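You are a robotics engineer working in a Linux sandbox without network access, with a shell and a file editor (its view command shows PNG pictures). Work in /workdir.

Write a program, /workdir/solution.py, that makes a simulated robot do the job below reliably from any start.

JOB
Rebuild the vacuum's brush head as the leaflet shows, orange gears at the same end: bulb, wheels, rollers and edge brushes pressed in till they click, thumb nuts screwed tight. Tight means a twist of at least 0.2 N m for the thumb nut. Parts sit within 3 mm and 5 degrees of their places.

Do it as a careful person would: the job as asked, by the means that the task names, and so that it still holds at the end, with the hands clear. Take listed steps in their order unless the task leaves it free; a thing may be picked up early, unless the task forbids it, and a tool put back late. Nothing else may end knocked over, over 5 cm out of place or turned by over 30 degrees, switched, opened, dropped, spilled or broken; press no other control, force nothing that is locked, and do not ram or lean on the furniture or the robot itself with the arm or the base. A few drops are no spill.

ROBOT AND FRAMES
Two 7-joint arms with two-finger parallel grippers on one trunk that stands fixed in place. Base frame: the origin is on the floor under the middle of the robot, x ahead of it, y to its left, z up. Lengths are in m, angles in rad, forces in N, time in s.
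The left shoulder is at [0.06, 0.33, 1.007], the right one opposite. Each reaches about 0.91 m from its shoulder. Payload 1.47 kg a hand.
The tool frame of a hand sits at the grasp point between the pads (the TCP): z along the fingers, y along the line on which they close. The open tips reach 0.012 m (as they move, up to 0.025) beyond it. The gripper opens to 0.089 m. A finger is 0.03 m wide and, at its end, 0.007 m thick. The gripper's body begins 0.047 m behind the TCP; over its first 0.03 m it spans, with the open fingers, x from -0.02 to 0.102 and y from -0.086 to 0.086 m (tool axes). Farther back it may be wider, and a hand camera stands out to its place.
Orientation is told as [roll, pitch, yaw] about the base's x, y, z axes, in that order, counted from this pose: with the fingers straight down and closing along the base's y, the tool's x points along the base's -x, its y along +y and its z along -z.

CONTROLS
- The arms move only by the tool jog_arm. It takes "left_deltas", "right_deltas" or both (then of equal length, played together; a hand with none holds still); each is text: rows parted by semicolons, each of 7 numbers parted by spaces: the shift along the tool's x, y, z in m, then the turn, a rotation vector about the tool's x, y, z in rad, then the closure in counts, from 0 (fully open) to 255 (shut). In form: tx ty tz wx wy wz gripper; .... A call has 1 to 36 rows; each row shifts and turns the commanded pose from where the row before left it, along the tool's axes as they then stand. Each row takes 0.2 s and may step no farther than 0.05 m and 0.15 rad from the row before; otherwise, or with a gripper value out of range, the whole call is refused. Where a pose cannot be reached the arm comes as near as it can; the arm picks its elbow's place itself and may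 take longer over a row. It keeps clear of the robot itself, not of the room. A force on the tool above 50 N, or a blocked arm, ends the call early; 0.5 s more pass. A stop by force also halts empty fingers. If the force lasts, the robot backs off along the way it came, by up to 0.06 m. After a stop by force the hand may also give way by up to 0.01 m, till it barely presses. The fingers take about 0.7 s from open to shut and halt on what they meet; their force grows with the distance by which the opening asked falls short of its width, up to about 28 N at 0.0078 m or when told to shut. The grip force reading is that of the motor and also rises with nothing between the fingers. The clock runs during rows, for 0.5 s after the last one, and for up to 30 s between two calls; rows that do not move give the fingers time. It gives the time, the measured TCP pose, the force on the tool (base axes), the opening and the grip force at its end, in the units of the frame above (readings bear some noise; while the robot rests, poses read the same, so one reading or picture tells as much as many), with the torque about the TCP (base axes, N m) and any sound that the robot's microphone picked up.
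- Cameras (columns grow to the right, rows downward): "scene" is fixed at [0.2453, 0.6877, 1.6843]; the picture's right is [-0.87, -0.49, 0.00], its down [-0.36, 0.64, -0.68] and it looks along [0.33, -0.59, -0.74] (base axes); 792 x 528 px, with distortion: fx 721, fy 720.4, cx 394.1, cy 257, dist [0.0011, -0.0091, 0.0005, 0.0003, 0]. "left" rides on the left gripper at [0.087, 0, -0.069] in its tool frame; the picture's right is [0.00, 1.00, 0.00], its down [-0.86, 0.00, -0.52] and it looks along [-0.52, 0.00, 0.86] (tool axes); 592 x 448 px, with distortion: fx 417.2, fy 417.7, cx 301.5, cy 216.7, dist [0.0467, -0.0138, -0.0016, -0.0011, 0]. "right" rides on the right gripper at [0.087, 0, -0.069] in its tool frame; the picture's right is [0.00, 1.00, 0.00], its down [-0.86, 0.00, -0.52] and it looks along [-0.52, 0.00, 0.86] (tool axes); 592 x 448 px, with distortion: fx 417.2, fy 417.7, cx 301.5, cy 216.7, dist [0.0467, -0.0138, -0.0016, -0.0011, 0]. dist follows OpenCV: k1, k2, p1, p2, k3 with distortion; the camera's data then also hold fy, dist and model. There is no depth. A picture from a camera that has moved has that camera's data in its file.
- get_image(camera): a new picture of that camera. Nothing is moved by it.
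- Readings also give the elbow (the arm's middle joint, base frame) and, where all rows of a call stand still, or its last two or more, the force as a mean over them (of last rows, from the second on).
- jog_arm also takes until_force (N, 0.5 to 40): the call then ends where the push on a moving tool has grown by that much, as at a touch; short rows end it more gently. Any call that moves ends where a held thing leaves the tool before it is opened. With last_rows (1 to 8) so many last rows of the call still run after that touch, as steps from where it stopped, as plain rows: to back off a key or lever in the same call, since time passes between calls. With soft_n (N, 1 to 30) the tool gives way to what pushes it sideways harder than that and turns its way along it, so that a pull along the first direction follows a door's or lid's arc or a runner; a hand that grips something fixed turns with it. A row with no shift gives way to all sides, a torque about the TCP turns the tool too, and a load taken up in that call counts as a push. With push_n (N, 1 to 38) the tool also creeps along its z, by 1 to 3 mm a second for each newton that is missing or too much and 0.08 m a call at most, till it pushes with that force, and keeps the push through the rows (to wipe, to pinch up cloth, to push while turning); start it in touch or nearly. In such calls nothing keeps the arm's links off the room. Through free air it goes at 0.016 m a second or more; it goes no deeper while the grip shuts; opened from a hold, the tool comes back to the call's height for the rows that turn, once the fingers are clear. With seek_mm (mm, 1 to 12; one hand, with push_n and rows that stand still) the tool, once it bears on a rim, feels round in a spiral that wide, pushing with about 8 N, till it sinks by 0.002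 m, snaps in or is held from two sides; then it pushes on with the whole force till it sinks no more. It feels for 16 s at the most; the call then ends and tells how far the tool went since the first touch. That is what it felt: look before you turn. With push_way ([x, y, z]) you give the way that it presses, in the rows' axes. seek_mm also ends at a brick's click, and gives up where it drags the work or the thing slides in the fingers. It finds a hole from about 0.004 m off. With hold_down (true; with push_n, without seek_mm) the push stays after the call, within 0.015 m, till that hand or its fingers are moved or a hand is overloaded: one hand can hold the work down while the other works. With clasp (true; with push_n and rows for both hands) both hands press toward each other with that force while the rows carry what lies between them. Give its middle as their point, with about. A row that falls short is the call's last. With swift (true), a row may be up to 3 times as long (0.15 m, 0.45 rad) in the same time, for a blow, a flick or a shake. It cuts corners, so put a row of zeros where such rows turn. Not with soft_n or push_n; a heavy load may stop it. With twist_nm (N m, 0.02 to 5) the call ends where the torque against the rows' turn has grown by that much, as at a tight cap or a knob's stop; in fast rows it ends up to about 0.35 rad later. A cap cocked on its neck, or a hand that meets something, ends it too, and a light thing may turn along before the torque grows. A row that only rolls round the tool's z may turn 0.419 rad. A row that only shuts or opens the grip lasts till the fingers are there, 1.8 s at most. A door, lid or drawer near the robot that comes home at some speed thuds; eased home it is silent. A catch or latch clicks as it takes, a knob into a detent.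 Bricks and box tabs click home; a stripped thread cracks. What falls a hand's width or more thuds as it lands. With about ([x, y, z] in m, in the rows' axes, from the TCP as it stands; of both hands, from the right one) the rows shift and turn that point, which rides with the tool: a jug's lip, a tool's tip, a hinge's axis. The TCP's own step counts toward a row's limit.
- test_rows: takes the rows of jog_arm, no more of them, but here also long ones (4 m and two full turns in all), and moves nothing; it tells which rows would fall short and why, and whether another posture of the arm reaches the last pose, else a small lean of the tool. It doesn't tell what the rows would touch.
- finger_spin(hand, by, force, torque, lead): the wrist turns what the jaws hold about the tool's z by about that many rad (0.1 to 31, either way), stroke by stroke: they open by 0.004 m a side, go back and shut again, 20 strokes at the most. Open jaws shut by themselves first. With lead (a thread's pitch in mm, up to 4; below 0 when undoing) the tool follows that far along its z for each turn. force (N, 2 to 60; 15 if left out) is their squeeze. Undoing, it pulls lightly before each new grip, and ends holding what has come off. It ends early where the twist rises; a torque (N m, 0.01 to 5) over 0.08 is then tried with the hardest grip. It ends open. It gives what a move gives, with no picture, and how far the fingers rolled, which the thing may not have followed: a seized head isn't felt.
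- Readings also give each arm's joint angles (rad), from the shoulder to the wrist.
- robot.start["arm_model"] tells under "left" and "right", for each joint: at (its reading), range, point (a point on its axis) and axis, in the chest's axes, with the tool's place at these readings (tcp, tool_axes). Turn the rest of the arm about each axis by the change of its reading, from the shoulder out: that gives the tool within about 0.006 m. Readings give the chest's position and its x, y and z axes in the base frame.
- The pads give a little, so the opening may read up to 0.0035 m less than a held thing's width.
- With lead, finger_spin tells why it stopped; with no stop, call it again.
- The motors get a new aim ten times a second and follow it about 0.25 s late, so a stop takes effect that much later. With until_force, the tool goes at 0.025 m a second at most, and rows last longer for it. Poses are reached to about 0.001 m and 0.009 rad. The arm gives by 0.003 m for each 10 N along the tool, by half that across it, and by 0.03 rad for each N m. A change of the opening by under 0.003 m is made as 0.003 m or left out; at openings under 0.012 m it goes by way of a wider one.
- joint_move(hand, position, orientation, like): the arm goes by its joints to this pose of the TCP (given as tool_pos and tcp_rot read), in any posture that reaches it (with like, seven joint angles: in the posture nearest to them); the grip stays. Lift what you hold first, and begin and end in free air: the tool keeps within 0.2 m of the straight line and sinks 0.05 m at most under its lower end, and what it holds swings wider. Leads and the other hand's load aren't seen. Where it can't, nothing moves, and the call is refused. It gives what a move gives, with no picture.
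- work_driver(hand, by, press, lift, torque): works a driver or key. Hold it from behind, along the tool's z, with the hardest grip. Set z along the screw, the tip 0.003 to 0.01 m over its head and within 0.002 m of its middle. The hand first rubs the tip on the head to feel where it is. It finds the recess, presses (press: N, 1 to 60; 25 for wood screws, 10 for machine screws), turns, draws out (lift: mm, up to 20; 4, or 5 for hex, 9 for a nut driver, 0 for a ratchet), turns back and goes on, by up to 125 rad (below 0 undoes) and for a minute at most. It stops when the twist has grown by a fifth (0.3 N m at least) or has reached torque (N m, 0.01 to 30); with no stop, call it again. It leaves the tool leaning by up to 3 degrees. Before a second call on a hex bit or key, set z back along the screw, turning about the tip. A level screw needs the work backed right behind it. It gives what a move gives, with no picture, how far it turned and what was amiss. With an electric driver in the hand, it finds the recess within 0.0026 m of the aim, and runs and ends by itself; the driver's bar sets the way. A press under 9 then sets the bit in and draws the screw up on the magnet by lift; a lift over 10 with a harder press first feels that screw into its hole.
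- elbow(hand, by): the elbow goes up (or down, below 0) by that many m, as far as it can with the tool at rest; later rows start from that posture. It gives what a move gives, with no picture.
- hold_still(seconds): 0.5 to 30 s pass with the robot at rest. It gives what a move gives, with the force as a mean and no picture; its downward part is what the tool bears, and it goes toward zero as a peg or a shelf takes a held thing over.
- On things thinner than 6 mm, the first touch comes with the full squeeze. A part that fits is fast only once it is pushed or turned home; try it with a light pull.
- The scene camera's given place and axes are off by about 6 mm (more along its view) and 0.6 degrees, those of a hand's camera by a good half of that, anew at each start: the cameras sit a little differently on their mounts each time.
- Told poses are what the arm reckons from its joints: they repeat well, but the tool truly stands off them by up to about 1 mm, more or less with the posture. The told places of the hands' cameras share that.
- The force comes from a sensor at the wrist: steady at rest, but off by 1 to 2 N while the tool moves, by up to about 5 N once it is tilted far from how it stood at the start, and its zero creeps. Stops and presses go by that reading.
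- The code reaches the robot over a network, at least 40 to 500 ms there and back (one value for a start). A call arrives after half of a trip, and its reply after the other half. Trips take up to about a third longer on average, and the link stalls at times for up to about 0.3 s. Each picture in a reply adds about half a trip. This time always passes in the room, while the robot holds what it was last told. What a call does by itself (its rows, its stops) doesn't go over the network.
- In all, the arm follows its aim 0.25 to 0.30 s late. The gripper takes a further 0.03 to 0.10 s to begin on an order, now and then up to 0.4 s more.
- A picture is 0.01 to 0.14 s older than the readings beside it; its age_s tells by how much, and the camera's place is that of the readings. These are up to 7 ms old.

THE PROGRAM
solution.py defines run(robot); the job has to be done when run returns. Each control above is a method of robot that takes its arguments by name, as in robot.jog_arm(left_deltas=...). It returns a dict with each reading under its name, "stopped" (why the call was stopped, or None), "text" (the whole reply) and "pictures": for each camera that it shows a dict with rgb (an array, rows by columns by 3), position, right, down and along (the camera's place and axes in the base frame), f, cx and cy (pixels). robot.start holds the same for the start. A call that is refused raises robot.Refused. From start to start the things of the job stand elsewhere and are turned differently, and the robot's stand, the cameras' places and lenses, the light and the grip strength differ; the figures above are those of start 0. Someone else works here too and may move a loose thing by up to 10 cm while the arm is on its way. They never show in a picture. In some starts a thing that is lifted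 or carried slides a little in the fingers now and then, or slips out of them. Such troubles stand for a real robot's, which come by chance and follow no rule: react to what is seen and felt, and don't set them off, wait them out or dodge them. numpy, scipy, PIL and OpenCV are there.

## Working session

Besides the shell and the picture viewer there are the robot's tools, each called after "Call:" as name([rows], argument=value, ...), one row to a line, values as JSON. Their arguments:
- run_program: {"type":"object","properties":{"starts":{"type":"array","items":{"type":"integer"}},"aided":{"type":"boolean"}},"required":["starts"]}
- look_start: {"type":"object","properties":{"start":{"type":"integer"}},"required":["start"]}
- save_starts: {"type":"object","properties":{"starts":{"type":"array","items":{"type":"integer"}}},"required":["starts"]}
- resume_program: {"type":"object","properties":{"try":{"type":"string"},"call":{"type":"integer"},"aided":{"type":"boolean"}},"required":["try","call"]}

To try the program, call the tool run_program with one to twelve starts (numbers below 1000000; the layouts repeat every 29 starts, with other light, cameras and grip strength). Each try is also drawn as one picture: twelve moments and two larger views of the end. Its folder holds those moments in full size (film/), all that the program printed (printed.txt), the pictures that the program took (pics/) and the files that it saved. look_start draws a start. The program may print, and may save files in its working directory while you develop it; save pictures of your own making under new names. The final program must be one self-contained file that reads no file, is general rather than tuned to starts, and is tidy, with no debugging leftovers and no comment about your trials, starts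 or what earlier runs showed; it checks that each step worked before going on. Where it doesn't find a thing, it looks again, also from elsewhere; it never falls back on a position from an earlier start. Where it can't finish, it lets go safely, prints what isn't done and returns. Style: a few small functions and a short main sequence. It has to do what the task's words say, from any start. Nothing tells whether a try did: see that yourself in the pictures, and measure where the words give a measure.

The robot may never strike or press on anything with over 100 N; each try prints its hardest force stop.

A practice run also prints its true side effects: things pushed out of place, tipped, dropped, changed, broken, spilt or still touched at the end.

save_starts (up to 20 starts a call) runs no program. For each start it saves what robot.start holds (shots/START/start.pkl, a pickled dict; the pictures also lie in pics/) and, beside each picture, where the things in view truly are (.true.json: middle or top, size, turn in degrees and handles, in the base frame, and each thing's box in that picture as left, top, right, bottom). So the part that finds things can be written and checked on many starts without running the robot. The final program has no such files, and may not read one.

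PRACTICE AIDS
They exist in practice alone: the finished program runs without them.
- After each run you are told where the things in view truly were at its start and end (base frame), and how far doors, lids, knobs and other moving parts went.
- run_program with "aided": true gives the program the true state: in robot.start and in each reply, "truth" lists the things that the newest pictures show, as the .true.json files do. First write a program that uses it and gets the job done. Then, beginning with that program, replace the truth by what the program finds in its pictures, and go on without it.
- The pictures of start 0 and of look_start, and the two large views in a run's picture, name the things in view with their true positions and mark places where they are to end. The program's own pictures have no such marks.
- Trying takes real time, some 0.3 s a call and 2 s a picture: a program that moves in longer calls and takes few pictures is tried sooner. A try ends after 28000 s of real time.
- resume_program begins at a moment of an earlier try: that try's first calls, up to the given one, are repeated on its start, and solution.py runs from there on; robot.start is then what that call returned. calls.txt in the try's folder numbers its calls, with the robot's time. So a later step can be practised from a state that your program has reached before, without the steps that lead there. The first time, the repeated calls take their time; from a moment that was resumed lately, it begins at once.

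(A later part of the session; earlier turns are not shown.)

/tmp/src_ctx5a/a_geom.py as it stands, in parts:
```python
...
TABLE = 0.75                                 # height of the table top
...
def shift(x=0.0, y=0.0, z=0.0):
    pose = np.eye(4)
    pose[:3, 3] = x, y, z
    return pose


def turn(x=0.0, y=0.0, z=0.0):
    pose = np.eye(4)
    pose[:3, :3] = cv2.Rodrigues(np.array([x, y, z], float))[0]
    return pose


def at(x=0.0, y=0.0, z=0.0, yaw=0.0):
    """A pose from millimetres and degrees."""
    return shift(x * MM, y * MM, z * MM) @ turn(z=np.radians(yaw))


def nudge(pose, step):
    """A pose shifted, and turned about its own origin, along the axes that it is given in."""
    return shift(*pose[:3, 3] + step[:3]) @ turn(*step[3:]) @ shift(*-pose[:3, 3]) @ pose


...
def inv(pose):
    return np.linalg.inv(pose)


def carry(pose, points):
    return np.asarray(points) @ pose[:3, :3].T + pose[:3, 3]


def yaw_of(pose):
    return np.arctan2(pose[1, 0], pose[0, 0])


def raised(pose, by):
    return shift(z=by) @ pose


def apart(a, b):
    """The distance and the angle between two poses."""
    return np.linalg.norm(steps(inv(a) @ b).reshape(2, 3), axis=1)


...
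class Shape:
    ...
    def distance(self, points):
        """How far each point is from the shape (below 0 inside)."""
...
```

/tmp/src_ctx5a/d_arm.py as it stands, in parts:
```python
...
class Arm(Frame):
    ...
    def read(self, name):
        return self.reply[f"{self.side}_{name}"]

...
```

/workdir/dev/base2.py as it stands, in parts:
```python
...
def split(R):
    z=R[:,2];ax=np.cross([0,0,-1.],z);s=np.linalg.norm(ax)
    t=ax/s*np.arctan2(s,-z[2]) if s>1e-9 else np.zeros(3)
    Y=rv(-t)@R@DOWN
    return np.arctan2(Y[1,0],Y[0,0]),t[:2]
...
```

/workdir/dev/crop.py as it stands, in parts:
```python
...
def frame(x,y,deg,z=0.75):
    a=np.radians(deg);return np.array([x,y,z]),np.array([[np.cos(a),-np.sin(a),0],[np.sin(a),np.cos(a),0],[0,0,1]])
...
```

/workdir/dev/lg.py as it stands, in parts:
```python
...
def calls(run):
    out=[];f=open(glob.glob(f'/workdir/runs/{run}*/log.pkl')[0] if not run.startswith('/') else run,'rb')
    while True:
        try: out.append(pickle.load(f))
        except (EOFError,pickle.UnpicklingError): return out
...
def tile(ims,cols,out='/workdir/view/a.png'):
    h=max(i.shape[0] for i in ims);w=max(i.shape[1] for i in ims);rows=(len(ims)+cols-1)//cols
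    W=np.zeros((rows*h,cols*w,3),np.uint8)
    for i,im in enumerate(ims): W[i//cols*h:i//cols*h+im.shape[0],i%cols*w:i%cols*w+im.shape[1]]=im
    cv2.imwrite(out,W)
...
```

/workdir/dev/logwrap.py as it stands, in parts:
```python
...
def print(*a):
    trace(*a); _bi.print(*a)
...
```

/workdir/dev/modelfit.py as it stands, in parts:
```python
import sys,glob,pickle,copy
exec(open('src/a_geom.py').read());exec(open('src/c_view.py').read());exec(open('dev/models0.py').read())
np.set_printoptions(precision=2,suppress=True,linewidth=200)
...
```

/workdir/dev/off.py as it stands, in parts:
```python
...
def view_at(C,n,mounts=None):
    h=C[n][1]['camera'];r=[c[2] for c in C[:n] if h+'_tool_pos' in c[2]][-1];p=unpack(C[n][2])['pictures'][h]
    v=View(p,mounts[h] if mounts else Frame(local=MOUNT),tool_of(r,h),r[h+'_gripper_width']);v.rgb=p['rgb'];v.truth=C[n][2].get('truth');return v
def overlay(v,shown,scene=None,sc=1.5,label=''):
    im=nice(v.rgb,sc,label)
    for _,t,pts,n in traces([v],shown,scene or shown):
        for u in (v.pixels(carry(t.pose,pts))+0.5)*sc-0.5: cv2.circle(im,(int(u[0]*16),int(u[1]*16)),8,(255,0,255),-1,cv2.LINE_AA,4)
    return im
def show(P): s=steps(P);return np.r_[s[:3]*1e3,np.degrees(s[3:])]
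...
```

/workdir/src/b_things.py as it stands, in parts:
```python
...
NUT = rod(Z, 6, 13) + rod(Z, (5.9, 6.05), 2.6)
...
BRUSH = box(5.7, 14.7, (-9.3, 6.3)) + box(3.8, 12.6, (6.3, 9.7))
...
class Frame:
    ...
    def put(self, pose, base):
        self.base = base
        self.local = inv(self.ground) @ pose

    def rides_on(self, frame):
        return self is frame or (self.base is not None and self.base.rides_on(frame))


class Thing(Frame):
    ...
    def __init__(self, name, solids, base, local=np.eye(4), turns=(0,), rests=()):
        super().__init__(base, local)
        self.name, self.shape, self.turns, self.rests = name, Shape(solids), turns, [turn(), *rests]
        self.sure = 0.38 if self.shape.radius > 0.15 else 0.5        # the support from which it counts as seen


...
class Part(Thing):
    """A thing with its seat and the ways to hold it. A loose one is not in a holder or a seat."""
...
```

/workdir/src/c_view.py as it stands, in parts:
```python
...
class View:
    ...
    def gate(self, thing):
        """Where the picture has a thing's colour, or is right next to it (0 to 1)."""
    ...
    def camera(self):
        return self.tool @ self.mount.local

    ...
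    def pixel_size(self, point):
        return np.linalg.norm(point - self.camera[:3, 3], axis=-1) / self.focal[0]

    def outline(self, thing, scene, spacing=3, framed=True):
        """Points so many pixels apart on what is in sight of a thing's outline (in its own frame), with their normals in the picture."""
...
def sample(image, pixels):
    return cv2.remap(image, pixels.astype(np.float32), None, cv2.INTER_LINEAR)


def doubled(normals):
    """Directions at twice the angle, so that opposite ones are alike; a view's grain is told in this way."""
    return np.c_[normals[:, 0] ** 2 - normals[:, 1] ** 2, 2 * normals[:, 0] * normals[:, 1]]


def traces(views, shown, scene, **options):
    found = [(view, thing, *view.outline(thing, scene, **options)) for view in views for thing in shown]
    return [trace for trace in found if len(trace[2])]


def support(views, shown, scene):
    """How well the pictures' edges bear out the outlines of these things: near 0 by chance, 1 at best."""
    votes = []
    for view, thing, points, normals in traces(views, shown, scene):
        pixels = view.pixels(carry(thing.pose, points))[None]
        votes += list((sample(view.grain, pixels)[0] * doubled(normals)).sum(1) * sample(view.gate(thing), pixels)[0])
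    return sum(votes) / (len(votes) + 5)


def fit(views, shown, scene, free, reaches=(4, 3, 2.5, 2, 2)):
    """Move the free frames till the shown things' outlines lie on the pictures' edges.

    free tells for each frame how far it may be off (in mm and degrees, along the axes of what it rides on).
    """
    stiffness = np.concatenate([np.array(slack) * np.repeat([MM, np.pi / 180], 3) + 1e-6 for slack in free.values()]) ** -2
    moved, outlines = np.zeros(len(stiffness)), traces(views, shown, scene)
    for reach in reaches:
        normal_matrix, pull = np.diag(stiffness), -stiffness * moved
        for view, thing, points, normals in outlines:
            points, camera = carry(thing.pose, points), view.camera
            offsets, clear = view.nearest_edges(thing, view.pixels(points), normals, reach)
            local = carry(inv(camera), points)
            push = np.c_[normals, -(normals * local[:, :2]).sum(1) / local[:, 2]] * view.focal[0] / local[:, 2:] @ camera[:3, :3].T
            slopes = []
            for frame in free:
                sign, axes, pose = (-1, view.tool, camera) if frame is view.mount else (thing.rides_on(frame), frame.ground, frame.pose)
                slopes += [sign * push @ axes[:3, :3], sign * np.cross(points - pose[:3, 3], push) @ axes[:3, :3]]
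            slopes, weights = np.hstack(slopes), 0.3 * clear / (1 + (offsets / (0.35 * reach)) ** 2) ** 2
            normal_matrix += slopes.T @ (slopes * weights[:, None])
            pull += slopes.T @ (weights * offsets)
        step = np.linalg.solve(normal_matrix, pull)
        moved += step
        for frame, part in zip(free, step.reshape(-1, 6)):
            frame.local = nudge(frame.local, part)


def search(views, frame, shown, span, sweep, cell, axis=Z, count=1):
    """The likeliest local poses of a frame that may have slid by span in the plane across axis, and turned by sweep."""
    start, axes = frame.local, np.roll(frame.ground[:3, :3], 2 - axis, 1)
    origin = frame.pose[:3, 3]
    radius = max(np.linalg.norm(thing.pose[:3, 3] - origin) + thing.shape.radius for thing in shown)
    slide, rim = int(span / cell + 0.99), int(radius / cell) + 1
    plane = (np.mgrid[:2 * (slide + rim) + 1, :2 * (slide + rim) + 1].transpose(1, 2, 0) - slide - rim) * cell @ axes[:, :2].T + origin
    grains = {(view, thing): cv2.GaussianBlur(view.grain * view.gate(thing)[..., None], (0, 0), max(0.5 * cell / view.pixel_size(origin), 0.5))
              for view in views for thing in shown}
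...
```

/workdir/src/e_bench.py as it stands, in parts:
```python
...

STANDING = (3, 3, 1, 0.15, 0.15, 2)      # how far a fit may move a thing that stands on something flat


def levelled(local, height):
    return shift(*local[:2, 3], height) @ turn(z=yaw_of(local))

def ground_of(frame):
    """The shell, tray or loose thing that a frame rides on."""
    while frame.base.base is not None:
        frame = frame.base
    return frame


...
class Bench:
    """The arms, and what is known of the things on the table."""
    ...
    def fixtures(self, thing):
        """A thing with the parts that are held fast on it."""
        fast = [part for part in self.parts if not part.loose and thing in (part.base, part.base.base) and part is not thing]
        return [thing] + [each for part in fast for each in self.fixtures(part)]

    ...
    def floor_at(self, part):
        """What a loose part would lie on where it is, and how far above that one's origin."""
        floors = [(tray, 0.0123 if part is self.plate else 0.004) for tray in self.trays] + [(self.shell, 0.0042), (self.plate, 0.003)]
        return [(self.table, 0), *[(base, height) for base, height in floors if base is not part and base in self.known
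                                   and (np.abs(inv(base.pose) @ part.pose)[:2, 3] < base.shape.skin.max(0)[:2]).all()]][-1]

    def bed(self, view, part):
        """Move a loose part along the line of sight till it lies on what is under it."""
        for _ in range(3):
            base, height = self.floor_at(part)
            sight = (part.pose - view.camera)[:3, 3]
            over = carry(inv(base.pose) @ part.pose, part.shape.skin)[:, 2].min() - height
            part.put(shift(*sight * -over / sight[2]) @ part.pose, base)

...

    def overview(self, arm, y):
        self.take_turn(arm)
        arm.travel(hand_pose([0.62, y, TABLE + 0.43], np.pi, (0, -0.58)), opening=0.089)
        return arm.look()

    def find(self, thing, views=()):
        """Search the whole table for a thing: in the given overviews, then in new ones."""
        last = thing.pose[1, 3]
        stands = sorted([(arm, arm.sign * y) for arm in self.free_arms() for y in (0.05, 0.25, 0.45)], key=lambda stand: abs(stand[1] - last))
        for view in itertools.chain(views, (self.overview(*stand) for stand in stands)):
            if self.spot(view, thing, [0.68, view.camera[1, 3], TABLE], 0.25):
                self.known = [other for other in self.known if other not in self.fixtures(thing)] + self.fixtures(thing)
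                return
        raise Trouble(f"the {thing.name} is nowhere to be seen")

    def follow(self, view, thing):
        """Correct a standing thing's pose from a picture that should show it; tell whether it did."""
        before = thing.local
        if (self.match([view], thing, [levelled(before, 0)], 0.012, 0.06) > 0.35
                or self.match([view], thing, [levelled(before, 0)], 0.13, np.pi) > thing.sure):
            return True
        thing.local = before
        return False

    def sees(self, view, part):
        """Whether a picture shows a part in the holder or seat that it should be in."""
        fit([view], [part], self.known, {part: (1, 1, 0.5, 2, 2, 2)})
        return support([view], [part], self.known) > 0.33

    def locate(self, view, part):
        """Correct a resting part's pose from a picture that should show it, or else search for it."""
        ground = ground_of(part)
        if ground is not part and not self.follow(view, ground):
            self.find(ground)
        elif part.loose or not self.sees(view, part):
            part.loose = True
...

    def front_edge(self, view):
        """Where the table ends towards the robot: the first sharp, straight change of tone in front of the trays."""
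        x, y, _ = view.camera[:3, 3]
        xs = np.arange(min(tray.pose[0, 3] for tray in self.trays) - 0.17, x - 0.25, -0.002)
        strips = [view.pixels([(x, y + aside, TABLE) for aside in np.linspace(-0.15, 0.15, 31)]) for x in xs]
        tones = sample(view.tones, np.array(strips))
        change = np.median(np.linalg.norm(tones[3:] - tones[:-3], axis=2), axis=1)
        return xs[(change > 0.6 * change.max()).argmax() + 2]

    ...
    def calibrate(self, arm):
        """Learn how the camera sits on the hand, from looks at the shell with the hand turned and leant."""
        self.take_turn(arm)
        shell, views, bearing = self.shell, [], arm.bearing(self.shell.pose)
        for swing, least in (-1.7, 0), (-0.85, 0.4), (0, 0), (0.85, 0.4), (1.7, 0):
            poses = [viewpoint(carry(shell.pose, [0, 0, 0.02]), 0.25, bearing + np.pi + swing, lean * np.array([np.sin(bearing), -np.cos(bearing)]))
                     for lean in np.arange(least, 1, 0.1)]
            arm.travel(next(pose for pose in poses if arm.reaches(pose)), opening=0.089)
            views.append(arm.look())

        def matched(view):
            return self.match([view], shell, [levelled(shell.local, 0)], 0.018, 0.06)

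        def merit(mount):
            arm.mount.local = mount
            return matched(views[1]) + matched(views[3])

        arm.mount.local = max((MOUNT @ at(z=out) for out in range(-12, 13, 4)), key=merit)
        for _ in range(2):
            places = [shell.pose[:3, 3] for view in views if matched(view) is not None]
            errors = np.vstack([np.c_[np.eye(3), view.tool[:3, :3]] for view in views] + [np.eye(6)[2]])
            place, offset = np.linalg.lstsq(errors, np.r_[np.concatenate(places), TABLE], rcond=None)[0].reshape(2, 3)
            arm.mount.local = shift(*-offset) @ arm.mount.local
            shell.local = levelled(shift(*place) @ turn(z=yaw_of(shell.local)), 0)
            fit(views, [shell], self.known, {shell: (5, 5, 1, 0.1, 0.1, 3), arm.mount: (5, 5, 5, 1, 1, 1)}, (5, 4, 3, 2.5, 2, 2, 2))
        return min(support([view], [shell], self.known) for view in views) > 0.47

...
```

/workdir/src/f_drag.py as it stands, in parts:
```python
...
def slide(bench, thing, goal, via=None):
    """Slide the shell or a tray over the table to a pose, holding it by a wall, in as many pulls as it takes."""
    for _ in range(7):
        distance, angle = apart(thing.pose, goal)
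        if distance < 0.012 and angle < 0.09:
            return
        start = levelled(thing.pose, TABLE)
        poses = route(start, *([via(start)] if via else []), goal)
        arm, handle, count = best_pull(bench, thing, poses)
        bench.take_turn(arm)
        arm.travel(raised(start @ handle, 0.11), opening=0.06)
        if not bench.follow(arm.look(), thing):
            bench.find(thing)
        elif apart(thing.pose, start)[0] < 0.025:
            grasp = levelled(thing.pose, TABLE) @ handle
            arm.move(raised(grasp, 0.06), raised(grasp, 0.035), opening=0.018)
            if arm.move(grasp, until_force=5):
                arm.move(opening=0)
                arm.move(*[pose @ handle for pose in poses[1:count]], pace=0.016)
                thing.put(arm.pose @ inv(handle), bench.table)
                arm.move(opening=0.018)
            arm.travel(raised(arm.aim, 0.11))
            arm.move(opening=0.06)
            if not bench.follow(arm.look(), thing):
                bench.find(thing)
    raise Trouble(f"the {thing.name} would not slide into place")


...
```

```bash
cd /workdir && cat > dev/ed.py <<'E'
def sub(p,*pairs):
    s=open(p).read()
    for a,b in pairs:
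        assert s.count(a)==1,(p,a,s.count(a)); s=s.replace(a,b)
    open(p,'w').write(s)
def between(p,a,b,new):
    s=open(p).read();i=s.index(a);j=s.index(b,i+1) if b else len(s);open(p,'w').write(s[:i]+new+s[j:])
E
python3 - <<'E'
exec(open('dev/ed.py').read())
p='src/e_bench.py'
between(p,"    def bed(","    def overview(",'''    def bed(self, thing, eye):
        """Move a loose part along the line of sight from that pose, till it lies on what is under it."""
        for _ in range(3 * thing.loose):
            base, height = self.floor_at(thing)
            sight = (thing.pose - eye)[:3, 3]
            over = carry(inv(base.pose) @ thing.pose, thing.shape.skin)[:, 2].min() - height
            thing.put(shift(*sight * -over / sight[2]) @ thing.pose, base)

    def match(self, view, thing, starts, span, sweep):
        """Put a thing where it best fits a picture, near one of these poses; tell the support."""
        shown, others, results = self.fixtures(thing), self.others(thing), [(0, thing.pose, thing.base)]
        scene = others + shown + [part for part in self.known if part.rides_on(thing) and part not in shown]
        cell = np.clip(min(span, thing.shape.radius) / 25, 0.0015, 0.006)
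        for start in starts:
            thing.put(start, thing.base)
            self.bed(thing, raised(start, 1))
            for pose in search(view, thing, shown, span, sweep, cell, count=3 if span < 0.03 else 6):
                thing.put(pose, thing.base)
                self.bed(thing, view.camera)
                if span > 0.03:
                    thing.put(search(view, thing, shown, 1.4 * cell, min(sweep, 0.06), 0.0015)[0], thing.base)
                fit([view], shown, scene, {thing: (3, 3, 0.4, 0.5, 0.5, 2) if thing in self.parts else (3, 3, 1, 0.15, 0.15, 2)})
                if all(apart(other.pose, thing.pose)[0] > 0.01 for other in others if other.name == thing.name):
                    results.append((support(view, shown, scene), thing.pose, thing.base))
        score, pose, base = max(results, key=lambda result: result[0])
        thing.put(pose, base)
        return score

    def sees(self, view, thing, starts, span, sweep, least):
        """Whether a thing is matched with that much support; if not, its pose stays as it was."""
        before = thing.pose, thing.base
        if self.match(view, thing, starts, span, sweep) > least:
            thing.put(min((thing.pose @ at(yaw=yaw) for yaw in thing.turns), key=lambda pose: apart(pose, before[0])[1]), thing.base)
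            return True
        thing.put(*before)
        return False

    def spot(self, view, thing, point, span):
        """Search a picture round a point for a thing, lying or standing in any turn."""
        rests = [shift(*point[:2], TABLE) @ rest for rest in thing.rests]
        return self.sees(view, thing, rests, span, 0 if thing.name == "thumb nut" else np.pi, thing.sure)

''')
between(p,"    def follow(","    def front_edge(",'''    def follow(self, view, thing):
        """Correct the pose of the shell or a tray from a picture that should show it; tell whether it did."""
        return (self.sees(view, thing, [levelled(thing.pose)], 0.012, 0.06, 0.8 * thing.sure)
                or self.spot(view, thing, thing.pose[:2, 3], 0.13))

    def locate(self, view, part):
        """Correct a resting part's pose from a picture that should show it, or else search for it."""
        ground = ground_of(part)
        if ground is not part:
            self.follow(view, ground)
        if self.spot(view, part, part.pose[:2, 3], 0.015) if part.loose else self.sees(view, part, [part.pose], 0.012, 0.03, 0.3):
            return
        before = ground.pose
        if ground is not part:
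            self.find(ground)
        if apart(ground.pose, before)[0] < 0.01:
            part.loose = True
            self.find(part, [view])

''')
sub(p,('''STANDING = (3, 3, 1, 0.15, 0.15, 2)      # how far a fit may move a thing that stands on something flat


def levelled(local, height):
    return shift(*local[:2, 3], height) @ turn(z=yaw_of(local))''','''def levelled(pose):
    """A pose set flat on the table."""
    return shift(*pose[:2, 3], TABLE) @ turn(z=yaw_of(pose))'''),
("[0.68, view.camera[1, 3], TABLE], 0.25","(0.68, view.camera[1, 3]), 0.25"),
("self.match([view], shell, [levelled(shell.local, 0)], 0.018, 0.06)","self.match(view, shell, [levelled(shell.pose)], 0.018, 0.06)"),
("shell.local = levelled(shift(*place) @ turn(z=yaw_of(shell.local)), 0)","shell.put(levelled(shift(*place) @ turn(z=yaw_of(shell.pose))), self.table)"),
("support([view], [shell], self.known)","support(view, [shell], self.known)"))
s=open('src/f_drag.py').read().replace("levelled(thing.pose, TABLE)","levelled(thing.pose)");open('src/f_drag.py','w').write(s)
sub('src/b_things.py',("        self.sure = 0.38","        self.loose = False\n        self.sure = 0.38"))
p='src/c_view.py'
between(p,"def support(","def fit(",'''def support(view, shown, scene):
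    """How well a picture's edges bear out the outlines of these things: near 0 by chance, 1 at best."""
    votes = []
    for _, thing, points, normals in traces([view], shown, scene):
        pixels = view.pixels(carry(thing.pose, points))[None]
        votes += list((sample(view.grain, pixels)[0] * doubled(normals)).sum(1) * sample(view.gate(thing), pixels)[0])
    return sum(votes) / (len(votes) + 5)


''')
between(p,"def search(",None,'''def search(view, frame, shown, span, sweep, cell, axis=Z, count=1):
    """The likeliest poses of a frame that may have slid by span in the plane across axis, and turned by sweep."""
    start, axes, origin = frame.local, np.roll(frame.ground[:3, :3], 2 - axis, 1), frame.pose[:3, 3]
    radius, pixel = max(np.linalg.norm(thing.pose[:3, 3] - origin) + thing.shape.radius for thing in shown), view.pixel_size(origin)
    slide, rim = int(span / cell + 0.99), int(radius / cell) + 1
    plane = (np.mgrid[:2 * (slide + rim) + 1, :2 * (slide + rim) + 1].transpose(1, 2, 0) - slide - rim) * cell @ axes[:, :2].T + origin
    grains = {thing: cv2.GaussianBlur(view.grain * view.gate(thing)[..., None], (0, 0), max(0.5 * cell / pixel, 0.5)) for thing in shown}

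    @functools.cache
    def layer(thing, level):
        """The picture's grain as it would lie in the plane at that level."""
        pixels = view.pixels((plane + level * cell * axes[:, 2]).reshape(-1, 3)).reshape(*plane.shape[:2], 2)
        return sample(grains[thing], pixels).transpose(2, 0, 1).copy()

    angles = np.linspace(-sweep, sweep, 2 * int(sweep * radius / cell / 1.5 + 0.99) + 1)
    scores = np.zeros((len(angles), 2 * slide + 1, 2 * slide + 1), np.float32)
    for score, angle in zip(scores, angles):
        frame.local, total = nudge(start, np.eye(6)[3 + axis] * angle), 10
        for _, thing, points, normals in traces([view], shown, shown, spacing=radius / 14 / pixel, framed=span < 0.03):
            cells = np.rint((carry(thing.pose, points) - origin) @ axes / cell).astype(int) + [rim, rim, 0]
            total += len(cells)
            for (i, j, level), way in zip(cells, doubled(normals).astype(np.float32)):
                window = layer(thing, level)[:, i:i + 2 * slide + 1, j:j + 2 * slide + 1]
                score += window[0] * way[0] + window[1] * way[1]
        score /= total
    frame.local = start
    peaks = np.argwhere(scores == ndimage.maximum_filter(scores, 3 if span < 0.03 else 7))
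    return [frame.ground @ nudge(start, np.r_[np.roll([(i - slide) * cell, (j - slide) * cell, 0], axis - 2), np.eye(3)[axis] * angles[a]])
            for a, i, j in peaks[np.argsort(-scores[tuple(peaks.T)])[:count]]]
''')
E
cat > /tmp/t8.py <<'E'
exec(open('/workdir/dev/off.py').read())
_m=Bench.match;last=[0]
def mm(s,*a): last[0]=_m(s,*a);return last[0]
Bench.match=mm
for run in sorted(glob.glob('/workdir/runs/007*')+glob.glob('/workdir/runs/017*'))[int(sys.argv[1])::2]:
    C=calls(run+'/log.pkl')
    class R: start=C[0][2]
    b=Bench(R());P=[n for n in range(1,len(C)) if C[n][0]=='get_image'][:4]
    V=[view_at(C,n) for n in P];out=[];t0=time.time()
    T=[t for v in V for t in v.truth]
    ex=[Part(p.name,BRUSH if 'brush' in p.name else NUT,b.table,np.eye(4),None,None,p.turns,p.rests[1:],True) for p in (b.parts[12],b.parts[-1])];b.parts+=ex
    for th,vs in [(b.shell,V[1::2]),(b.trays[0],V[:1]),(b.trays[1],V[2:3])]+[(p,V[2:] if p in ex else V[2:3]) for p in b.parts if p.loose]:
        for v in vs:
            ok=b.spot(v,th,[.68,v.camera[1,3],TABLE],.25)
            t=min([t for t in T if th.name in t['name']],key=lambda t:np.linalg.norm(t['centre'][:2]-th.pose[:2,3]),default=None)
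            out.append('%s%s %.2f%s'%('x' if th in ex else '',th.name.split()[-1],last[0],'' if th in ex else '(%.0f)'%(1e3*np.linalg.norm(t['centre'][:2]-th.pose[:2,3])) if t else '?'))
        if th not in ex: b.known+=b.fixtures(th)
    print(run[-11:],' '.join(out),round(time.time()-t0),flush=True)
E
(python3 /tmp/t8.py 0 > /tmp/o0.txt 2>&1 & python3 /tmp/t8.py 1 > /tmp/o1.txt 2>&1; wait); cat /tmp/o0.txt /tmp/o1.txt
```

```text
/007_start1 shell 0.74(7) shell 0.74(8) tray 0.58? tray 0.61? plate 0.67(8) nut 0.81(70) nut 0.67(8) brush 0.72(163) brush 0.64(82) xnut 0.49 xnut 0.52 xbrush 0.52 xbrush 0.67 59
/007_start2 shell 0.56(12) shell 0.67(5) tray 0.56? tray 0.59? plate 0.68(5) nut 0.76(4) nut 0.73(52) brush 0.70(5) brush 0.64(217) xnut 0.53 xnut 0.48 xbrush 0.00 xbrush 0.52 56
/007_start4 shell 0.71(3) shell 0.70(3) tray 0.61? tray 0.62? plate 0.63(3) nut 0.83(4) nut 0.79(62) brush 0.60(4) brush 0.55(152) xnut 0.52 xnut 0.52 xbrush 0.52 xbrush 0.48 63
/007_start6 shell 0.59(7) shell 0.72(5) tray 0.62? tray 0.62? plate 0.59(7) nut 0.83(67) nut 0.73(4) brush 0.61(5) brush 0.61(153) xnut 0.53 xnut 0.43 xbrush 0.52 xbrush 0.55 64
/017_start0 shell 0.69(6) shell 0.70(3) tray 0.60? tray 0.59? plate 0.67(2) nut 0.80(2) nut 0.77(67) brush 0.69(2) brush 0.60(82) xnut 0.52 xnut 0.43 xbrush 0.57 xbrush 0.39 58
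017_start10 shell 0.69(3) shell 0.73(4) tray 0.61? tray 0.55? plate 0.67(3) nut 0.80(43) nut 0.79(4) brush 0.71(4) brush 0.59(60) xnut 0.57 xnut 0.48 xbrush 0.58 xbrush 0.50 72
007_start10 shell 0.72(3) shell 0.72(5) tray 0.61? tray 0.57? plate 0.68(3) nut 0.81(4) nut 0.81(42) brush 0.71(4) brush 0.66(59) xnut 0.48 xnut 0.31 xbrush 0.61 xbrush 0.41 59
/007_start3 shell 0.71(1) shell 0.62(8) tray 0.60? tray 0.58? plate 0.55(6) nut 0.81(66) nut 0.79(8) brush 0.70(180) brush 0.59(9) xnut 0.51 xnut 0.52 xbrush 0.59 xbrush 0.58 56
/007_start5 shell 0.68(2) shell 0.73(4) tray 0.59? tray 0.64? plate 0.68(4) nut 0.83(5) nut 0.81(60) brush 0.67(5) brush 0.61(162) xnut 0.53 xnut 0.36 xbrush 0.60 xbrush 0.39 65
/007_start7 shell 0.70(4) shell 0.59(8) tray 0.55? tray 0.57? plate 0.60(4) nut 0.81(55) nut 0.68(5) brush 0.67(174) brush 0.65(127) xnut 0.49 xnut 0.52 xbrush 0.62 xbrush 0.69 63
/017_start1 shell 0.73(6) shell 0.72(8) tray 0.58? tray 0.63? plate 0.68(7) nut 0.81(70) nut 0.71(7) brush 0.75(163) brush 0.63(7) xnut 0.54 xnut 0.53 xbrush 0.56 xbrush 0.56 59
/017_start3 shell 0.73(2) shell 0.62(8) tray 0.60? tray 0.58? plate 0.61(7) nut 0.80(66) nut 0.78(8) brush 0.65(73) brush 0.65(180) xnut 0.55 xnut 0.46 xbrush 0.59 xbrush 0.72 75
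```

```bash
cd /workdir && cat > /tmp/t17.py <<'E'
exec(open('/workdir/dev/off.py').read())
_m=Bench.match;last=[0]
def mm(s,*a): last[0]=_m(s,*a);return last[0]
Bench.match=mm;ims=[]
for run in '007_start1','007_start7':
    C=calls('/workdir/runs/'+run+'/log.pkl')
    class R: start=C[0][2]
    b=Bench(R());P=[n for n in range(1,len(C)) if C[n][0]=='get_image'][:4]
    V=[view_at(C,n) for n in P];v=V[2]
    ex=[Part(p.name,BRUSH if 'brush' in p.name else NUT,b.table,np.eye(4),None,None,p.turns,p.rests[1:],True) for p in (b.parts[12],b.parts[-1])];b.parts+=ex
    for th in [b.trays[1]]+[p for p in b.parts if p.loose]:
        ok=b.spot(v,th,[.68,v.camera[1,3],TABLE],.25);print(th.name,round(last[0],2),show(th.local),len(v.outline(th,b.known)[0]))
        b.known+=b.fixtures(th)
    ims.append(overlay(v,[p for p in b.parts if p.loose and p is not b.plate],b.known,1.6))
tile(ims,2)
E
python3 /tmp/t17.py
```

```text
sole tray 0.61 [ 703.47 -226.46    1.54    0.08   -0.02  -86.76] 2099
sole plate 0.67 [-0.34 58.2  12.6   0.23  0.12 -0.04] 1769
thumb nut 0.81 [  29.89 -124.74   10.02   -0.08   -0.02    6.76] 53
thumb nut 0.67 [ -33.46 -149.01   10.02   -0.07   -0.03    6.77] 55
edge brush 0.72 [  68.58 -138.35    9.8   -18.79  -88.69  -19.26] 82
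edge brush 0.64 [-44.56 -72.45  13.43   0.64  -0.19  86.75] 76
thumb nut 0.49 [0. 0. 0. 0. 0. 0.] 0
edge brush 0.52 [ -95.17 -129.88   13.32   -0.08    0.03   90.29] 98
sole tray 0.57 [ 691.58 -229.5     2.33    0.02    0.03  -90.58] 2109
sole plate 0.6 [-1.03 60.09 12.78  0.86  0.35 -0.05] 1768
thumb nut 0.81 [  28.5  -124.3    10.01   -0.     -0.02   -9.42] 53
thumb nut 0.68 [ -26.34 -143.11   10.01    0.01   -0.03   -9.42] 55
edge brush 0.67 [ 109.73 -116.65   10.13   45.05  -82.8    42.36] 82
edge brush 0.65 [ 45.82 -71.68  13.64   0.72   1.91 -86.24] 70
thumb nut 0.49 [0. 0. 0. 0. 0. 0.] 0
edge brush 0.62 [-47.07 -70.64  13.64   1.92  -0.79  90.62] 71
```

View /workdir/view/a.png

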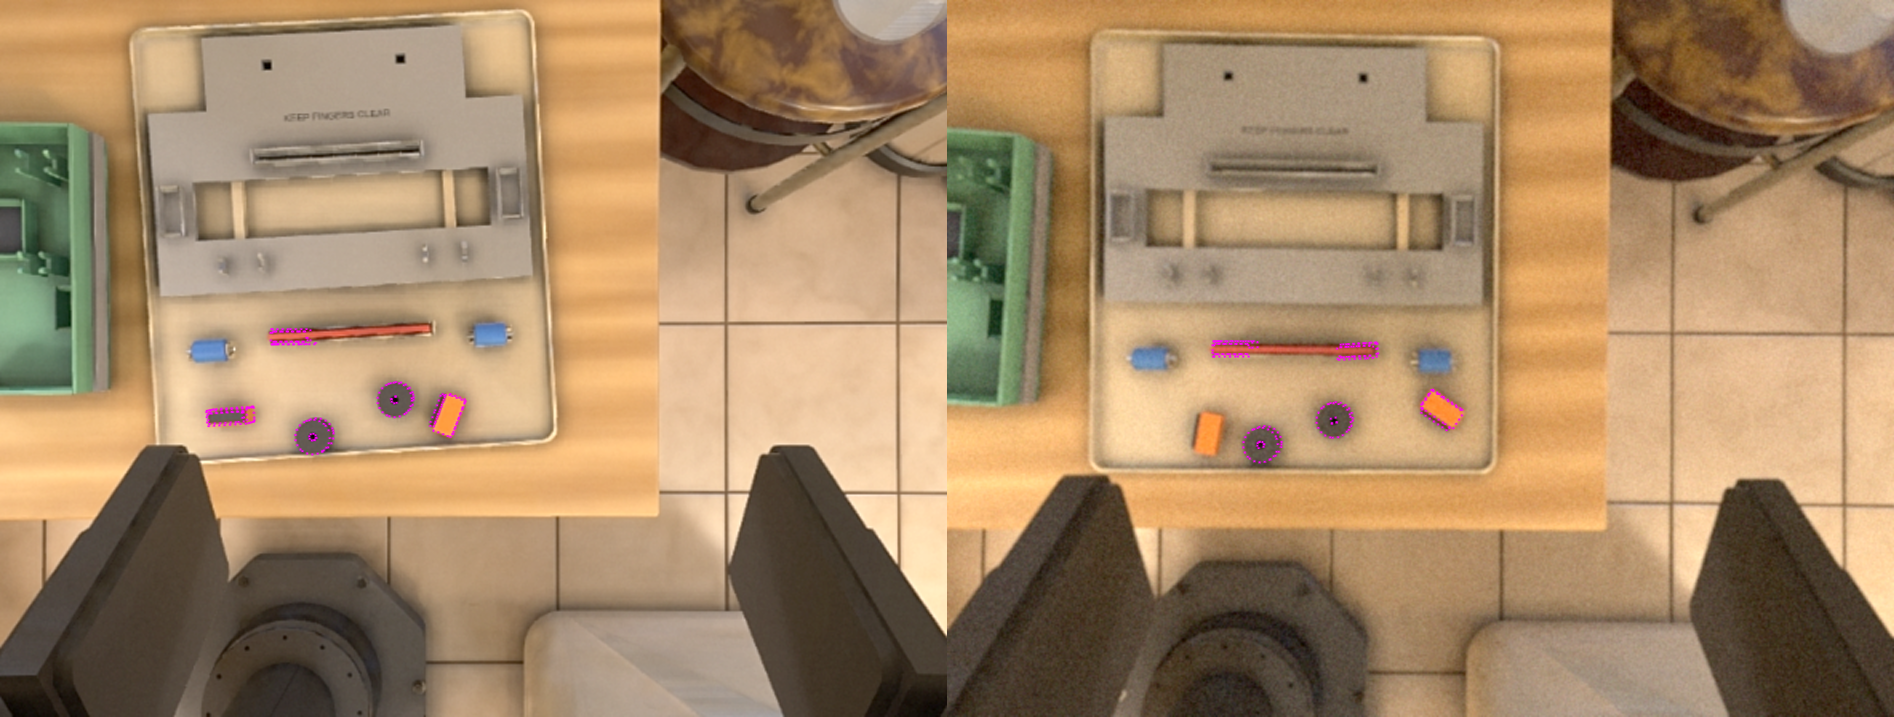

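```bash
cd /workdir && python3 - <<'E'
exec(open('dev/ed.py').read())
p='src/e_bench.py'
between(p,"    def match(","    def sees(",'''    def has_room(self, thing):
        """Whether a part, where it is thought to be, stays out of the other parts."""
        return thing not in self.parts or all(other.shape.distance(carry(inv(other.pose), [thing.pose[:3, 3]])) > 0.005
                                              for other in self.others(thing) if other in self.parts and not thing.rides_on(other))

    def match(self, view, thing, starts, span, sweep):
        """Put a thing where it best fits a picture, near one of these poses; tell the support."""
        shown, results = self.fixtures(thing), [(0, thing.pose, thing.base)]
        scene, cell = list({*self.known, *shown}), np.clip(min(span, thing.shape.radius) / 25, 0.0015, 0.006)
        for start in starts:
            thing.put(start, thing.base)
            self.bed(thing, raised(start, 1))
            for pose in search(view, thing, shown, span, sweep, cell, count=3 if span < 0.03 else 5 if cell > 0.003 else 12):
                thing.put(pose, thing.base)
                self.bed(thing, view.camera)
                if span > 0.03 and self.has_room(thing):
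                    thing.put(search(view, thing, shown, 1.4 * cell, min(sweep, 0.06), 0.0015)[0], thing.base)
                if self.has_room(thing):
                    fit([view], shown, scene, {thing: (3, 3, 0.4, 0.5, 0.5, 2) if thing in self.parts else (3, 3, 1, 0.15, 0.15, 2)})
                    results.append((support(view, shown, scene), thing.pose, thing.base))
        score, pose, base = max(results, key=lambda result: result[0])
        thing.put(pose, base)
        return score

''')
E
(python3 /tmp/t8.py 0 > /tmp/o0.txt 2>&1 & python3 /tmp/t8.py 1 > /tmp/o1.txt 2>&1; wait); cat /tmp/o0.txt /tmp/o1.txt | cut -c1-12,70-
```

```text
/007_start1 .67(8) nut 0.81(70) nut 0.67(8) brush 0.72(163) brush 0.52(8) xnut 0.37 xnut 0.35 xbrush 0.29 xbrush 0.53 62
/007_start2 0.68(5) nut 0.76(4) nut 0.73(52) brush 0.70(5) brush 0.64(217) xnut 0.33 xnut 0.27 xbrush 0.33 xbrush 0.38 53
/007_start4 .63(3) nut 0.83(4) nut 0.79(62) brush 0.60(4) brush 0.54(192) xnut 0.34 xnut 0.35 xbrush 0.37 xbrush 0.61 59
/007_start6 .59(7) nut 0.83(67) nut 0.73(4) brush 0.61(5) brush 0.47(161) xnut 0.39 xnut 0.34 xbrush 0.47 xbrush 0.55 55
/017_start0 .67(2) nut 0.80(2) nut 0.77(67) brush 0.69(2) brush 0.57(172) xnut 0.35 xnut 0.35 xbrush 0.48 xbrush 0.30 51
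017_start10 .67(3) nut 0.80(43) nut 0.79(4) brush 0.71(4) brush 0.58(159) xnut 0.28 xnut 0.35 xbrush 0.25 xbrush 0.37 54
007_start10 .68(3) nut 0.81(4) nut 0.81(42) brush 0.71(4) brush 0.61(157) xnut 0.28 xnut 0.29 xbrush 0.53 xbrush 0.41 65
/007_start3 .55(6) nut 0.81(66) nut 0.79(8) brush 0.70(180) brush 0.59(9) xnut 0.33 xnut 0.33 xbrush 0.43 xbrush 0.44 59
/007_start5 .68(4) nut 0.83(5) nut 0.81(60) brush 0.67(5) brush 0.61(162) xnut 0.39 xnut 0.30 xbrush 0.42 xbrush 0.39 56
/007_start7 .60(4) nut 0.81(55) nut 0.68(5) brush 0.67(174) brush 0.58(5) xnut 0.28 xnut 0.32 xbrush 0.35 xbrush 0.47 56
/017_start1 .68(7) nut 0.81(70) nut 0.71(7) brush 0.75(163) brush 0.63(7) xnut 0.39 xnut 0.32 xbrush 0.26 xbrush 0.56 51
/017_start3 .61(7) nut 0.80(66) nut 0.78(8) brush 0.65(180) brush 0.59(8) xnut 0.35 xnut 0.36 xbrush 0.33 xbrush 0.39 54
```

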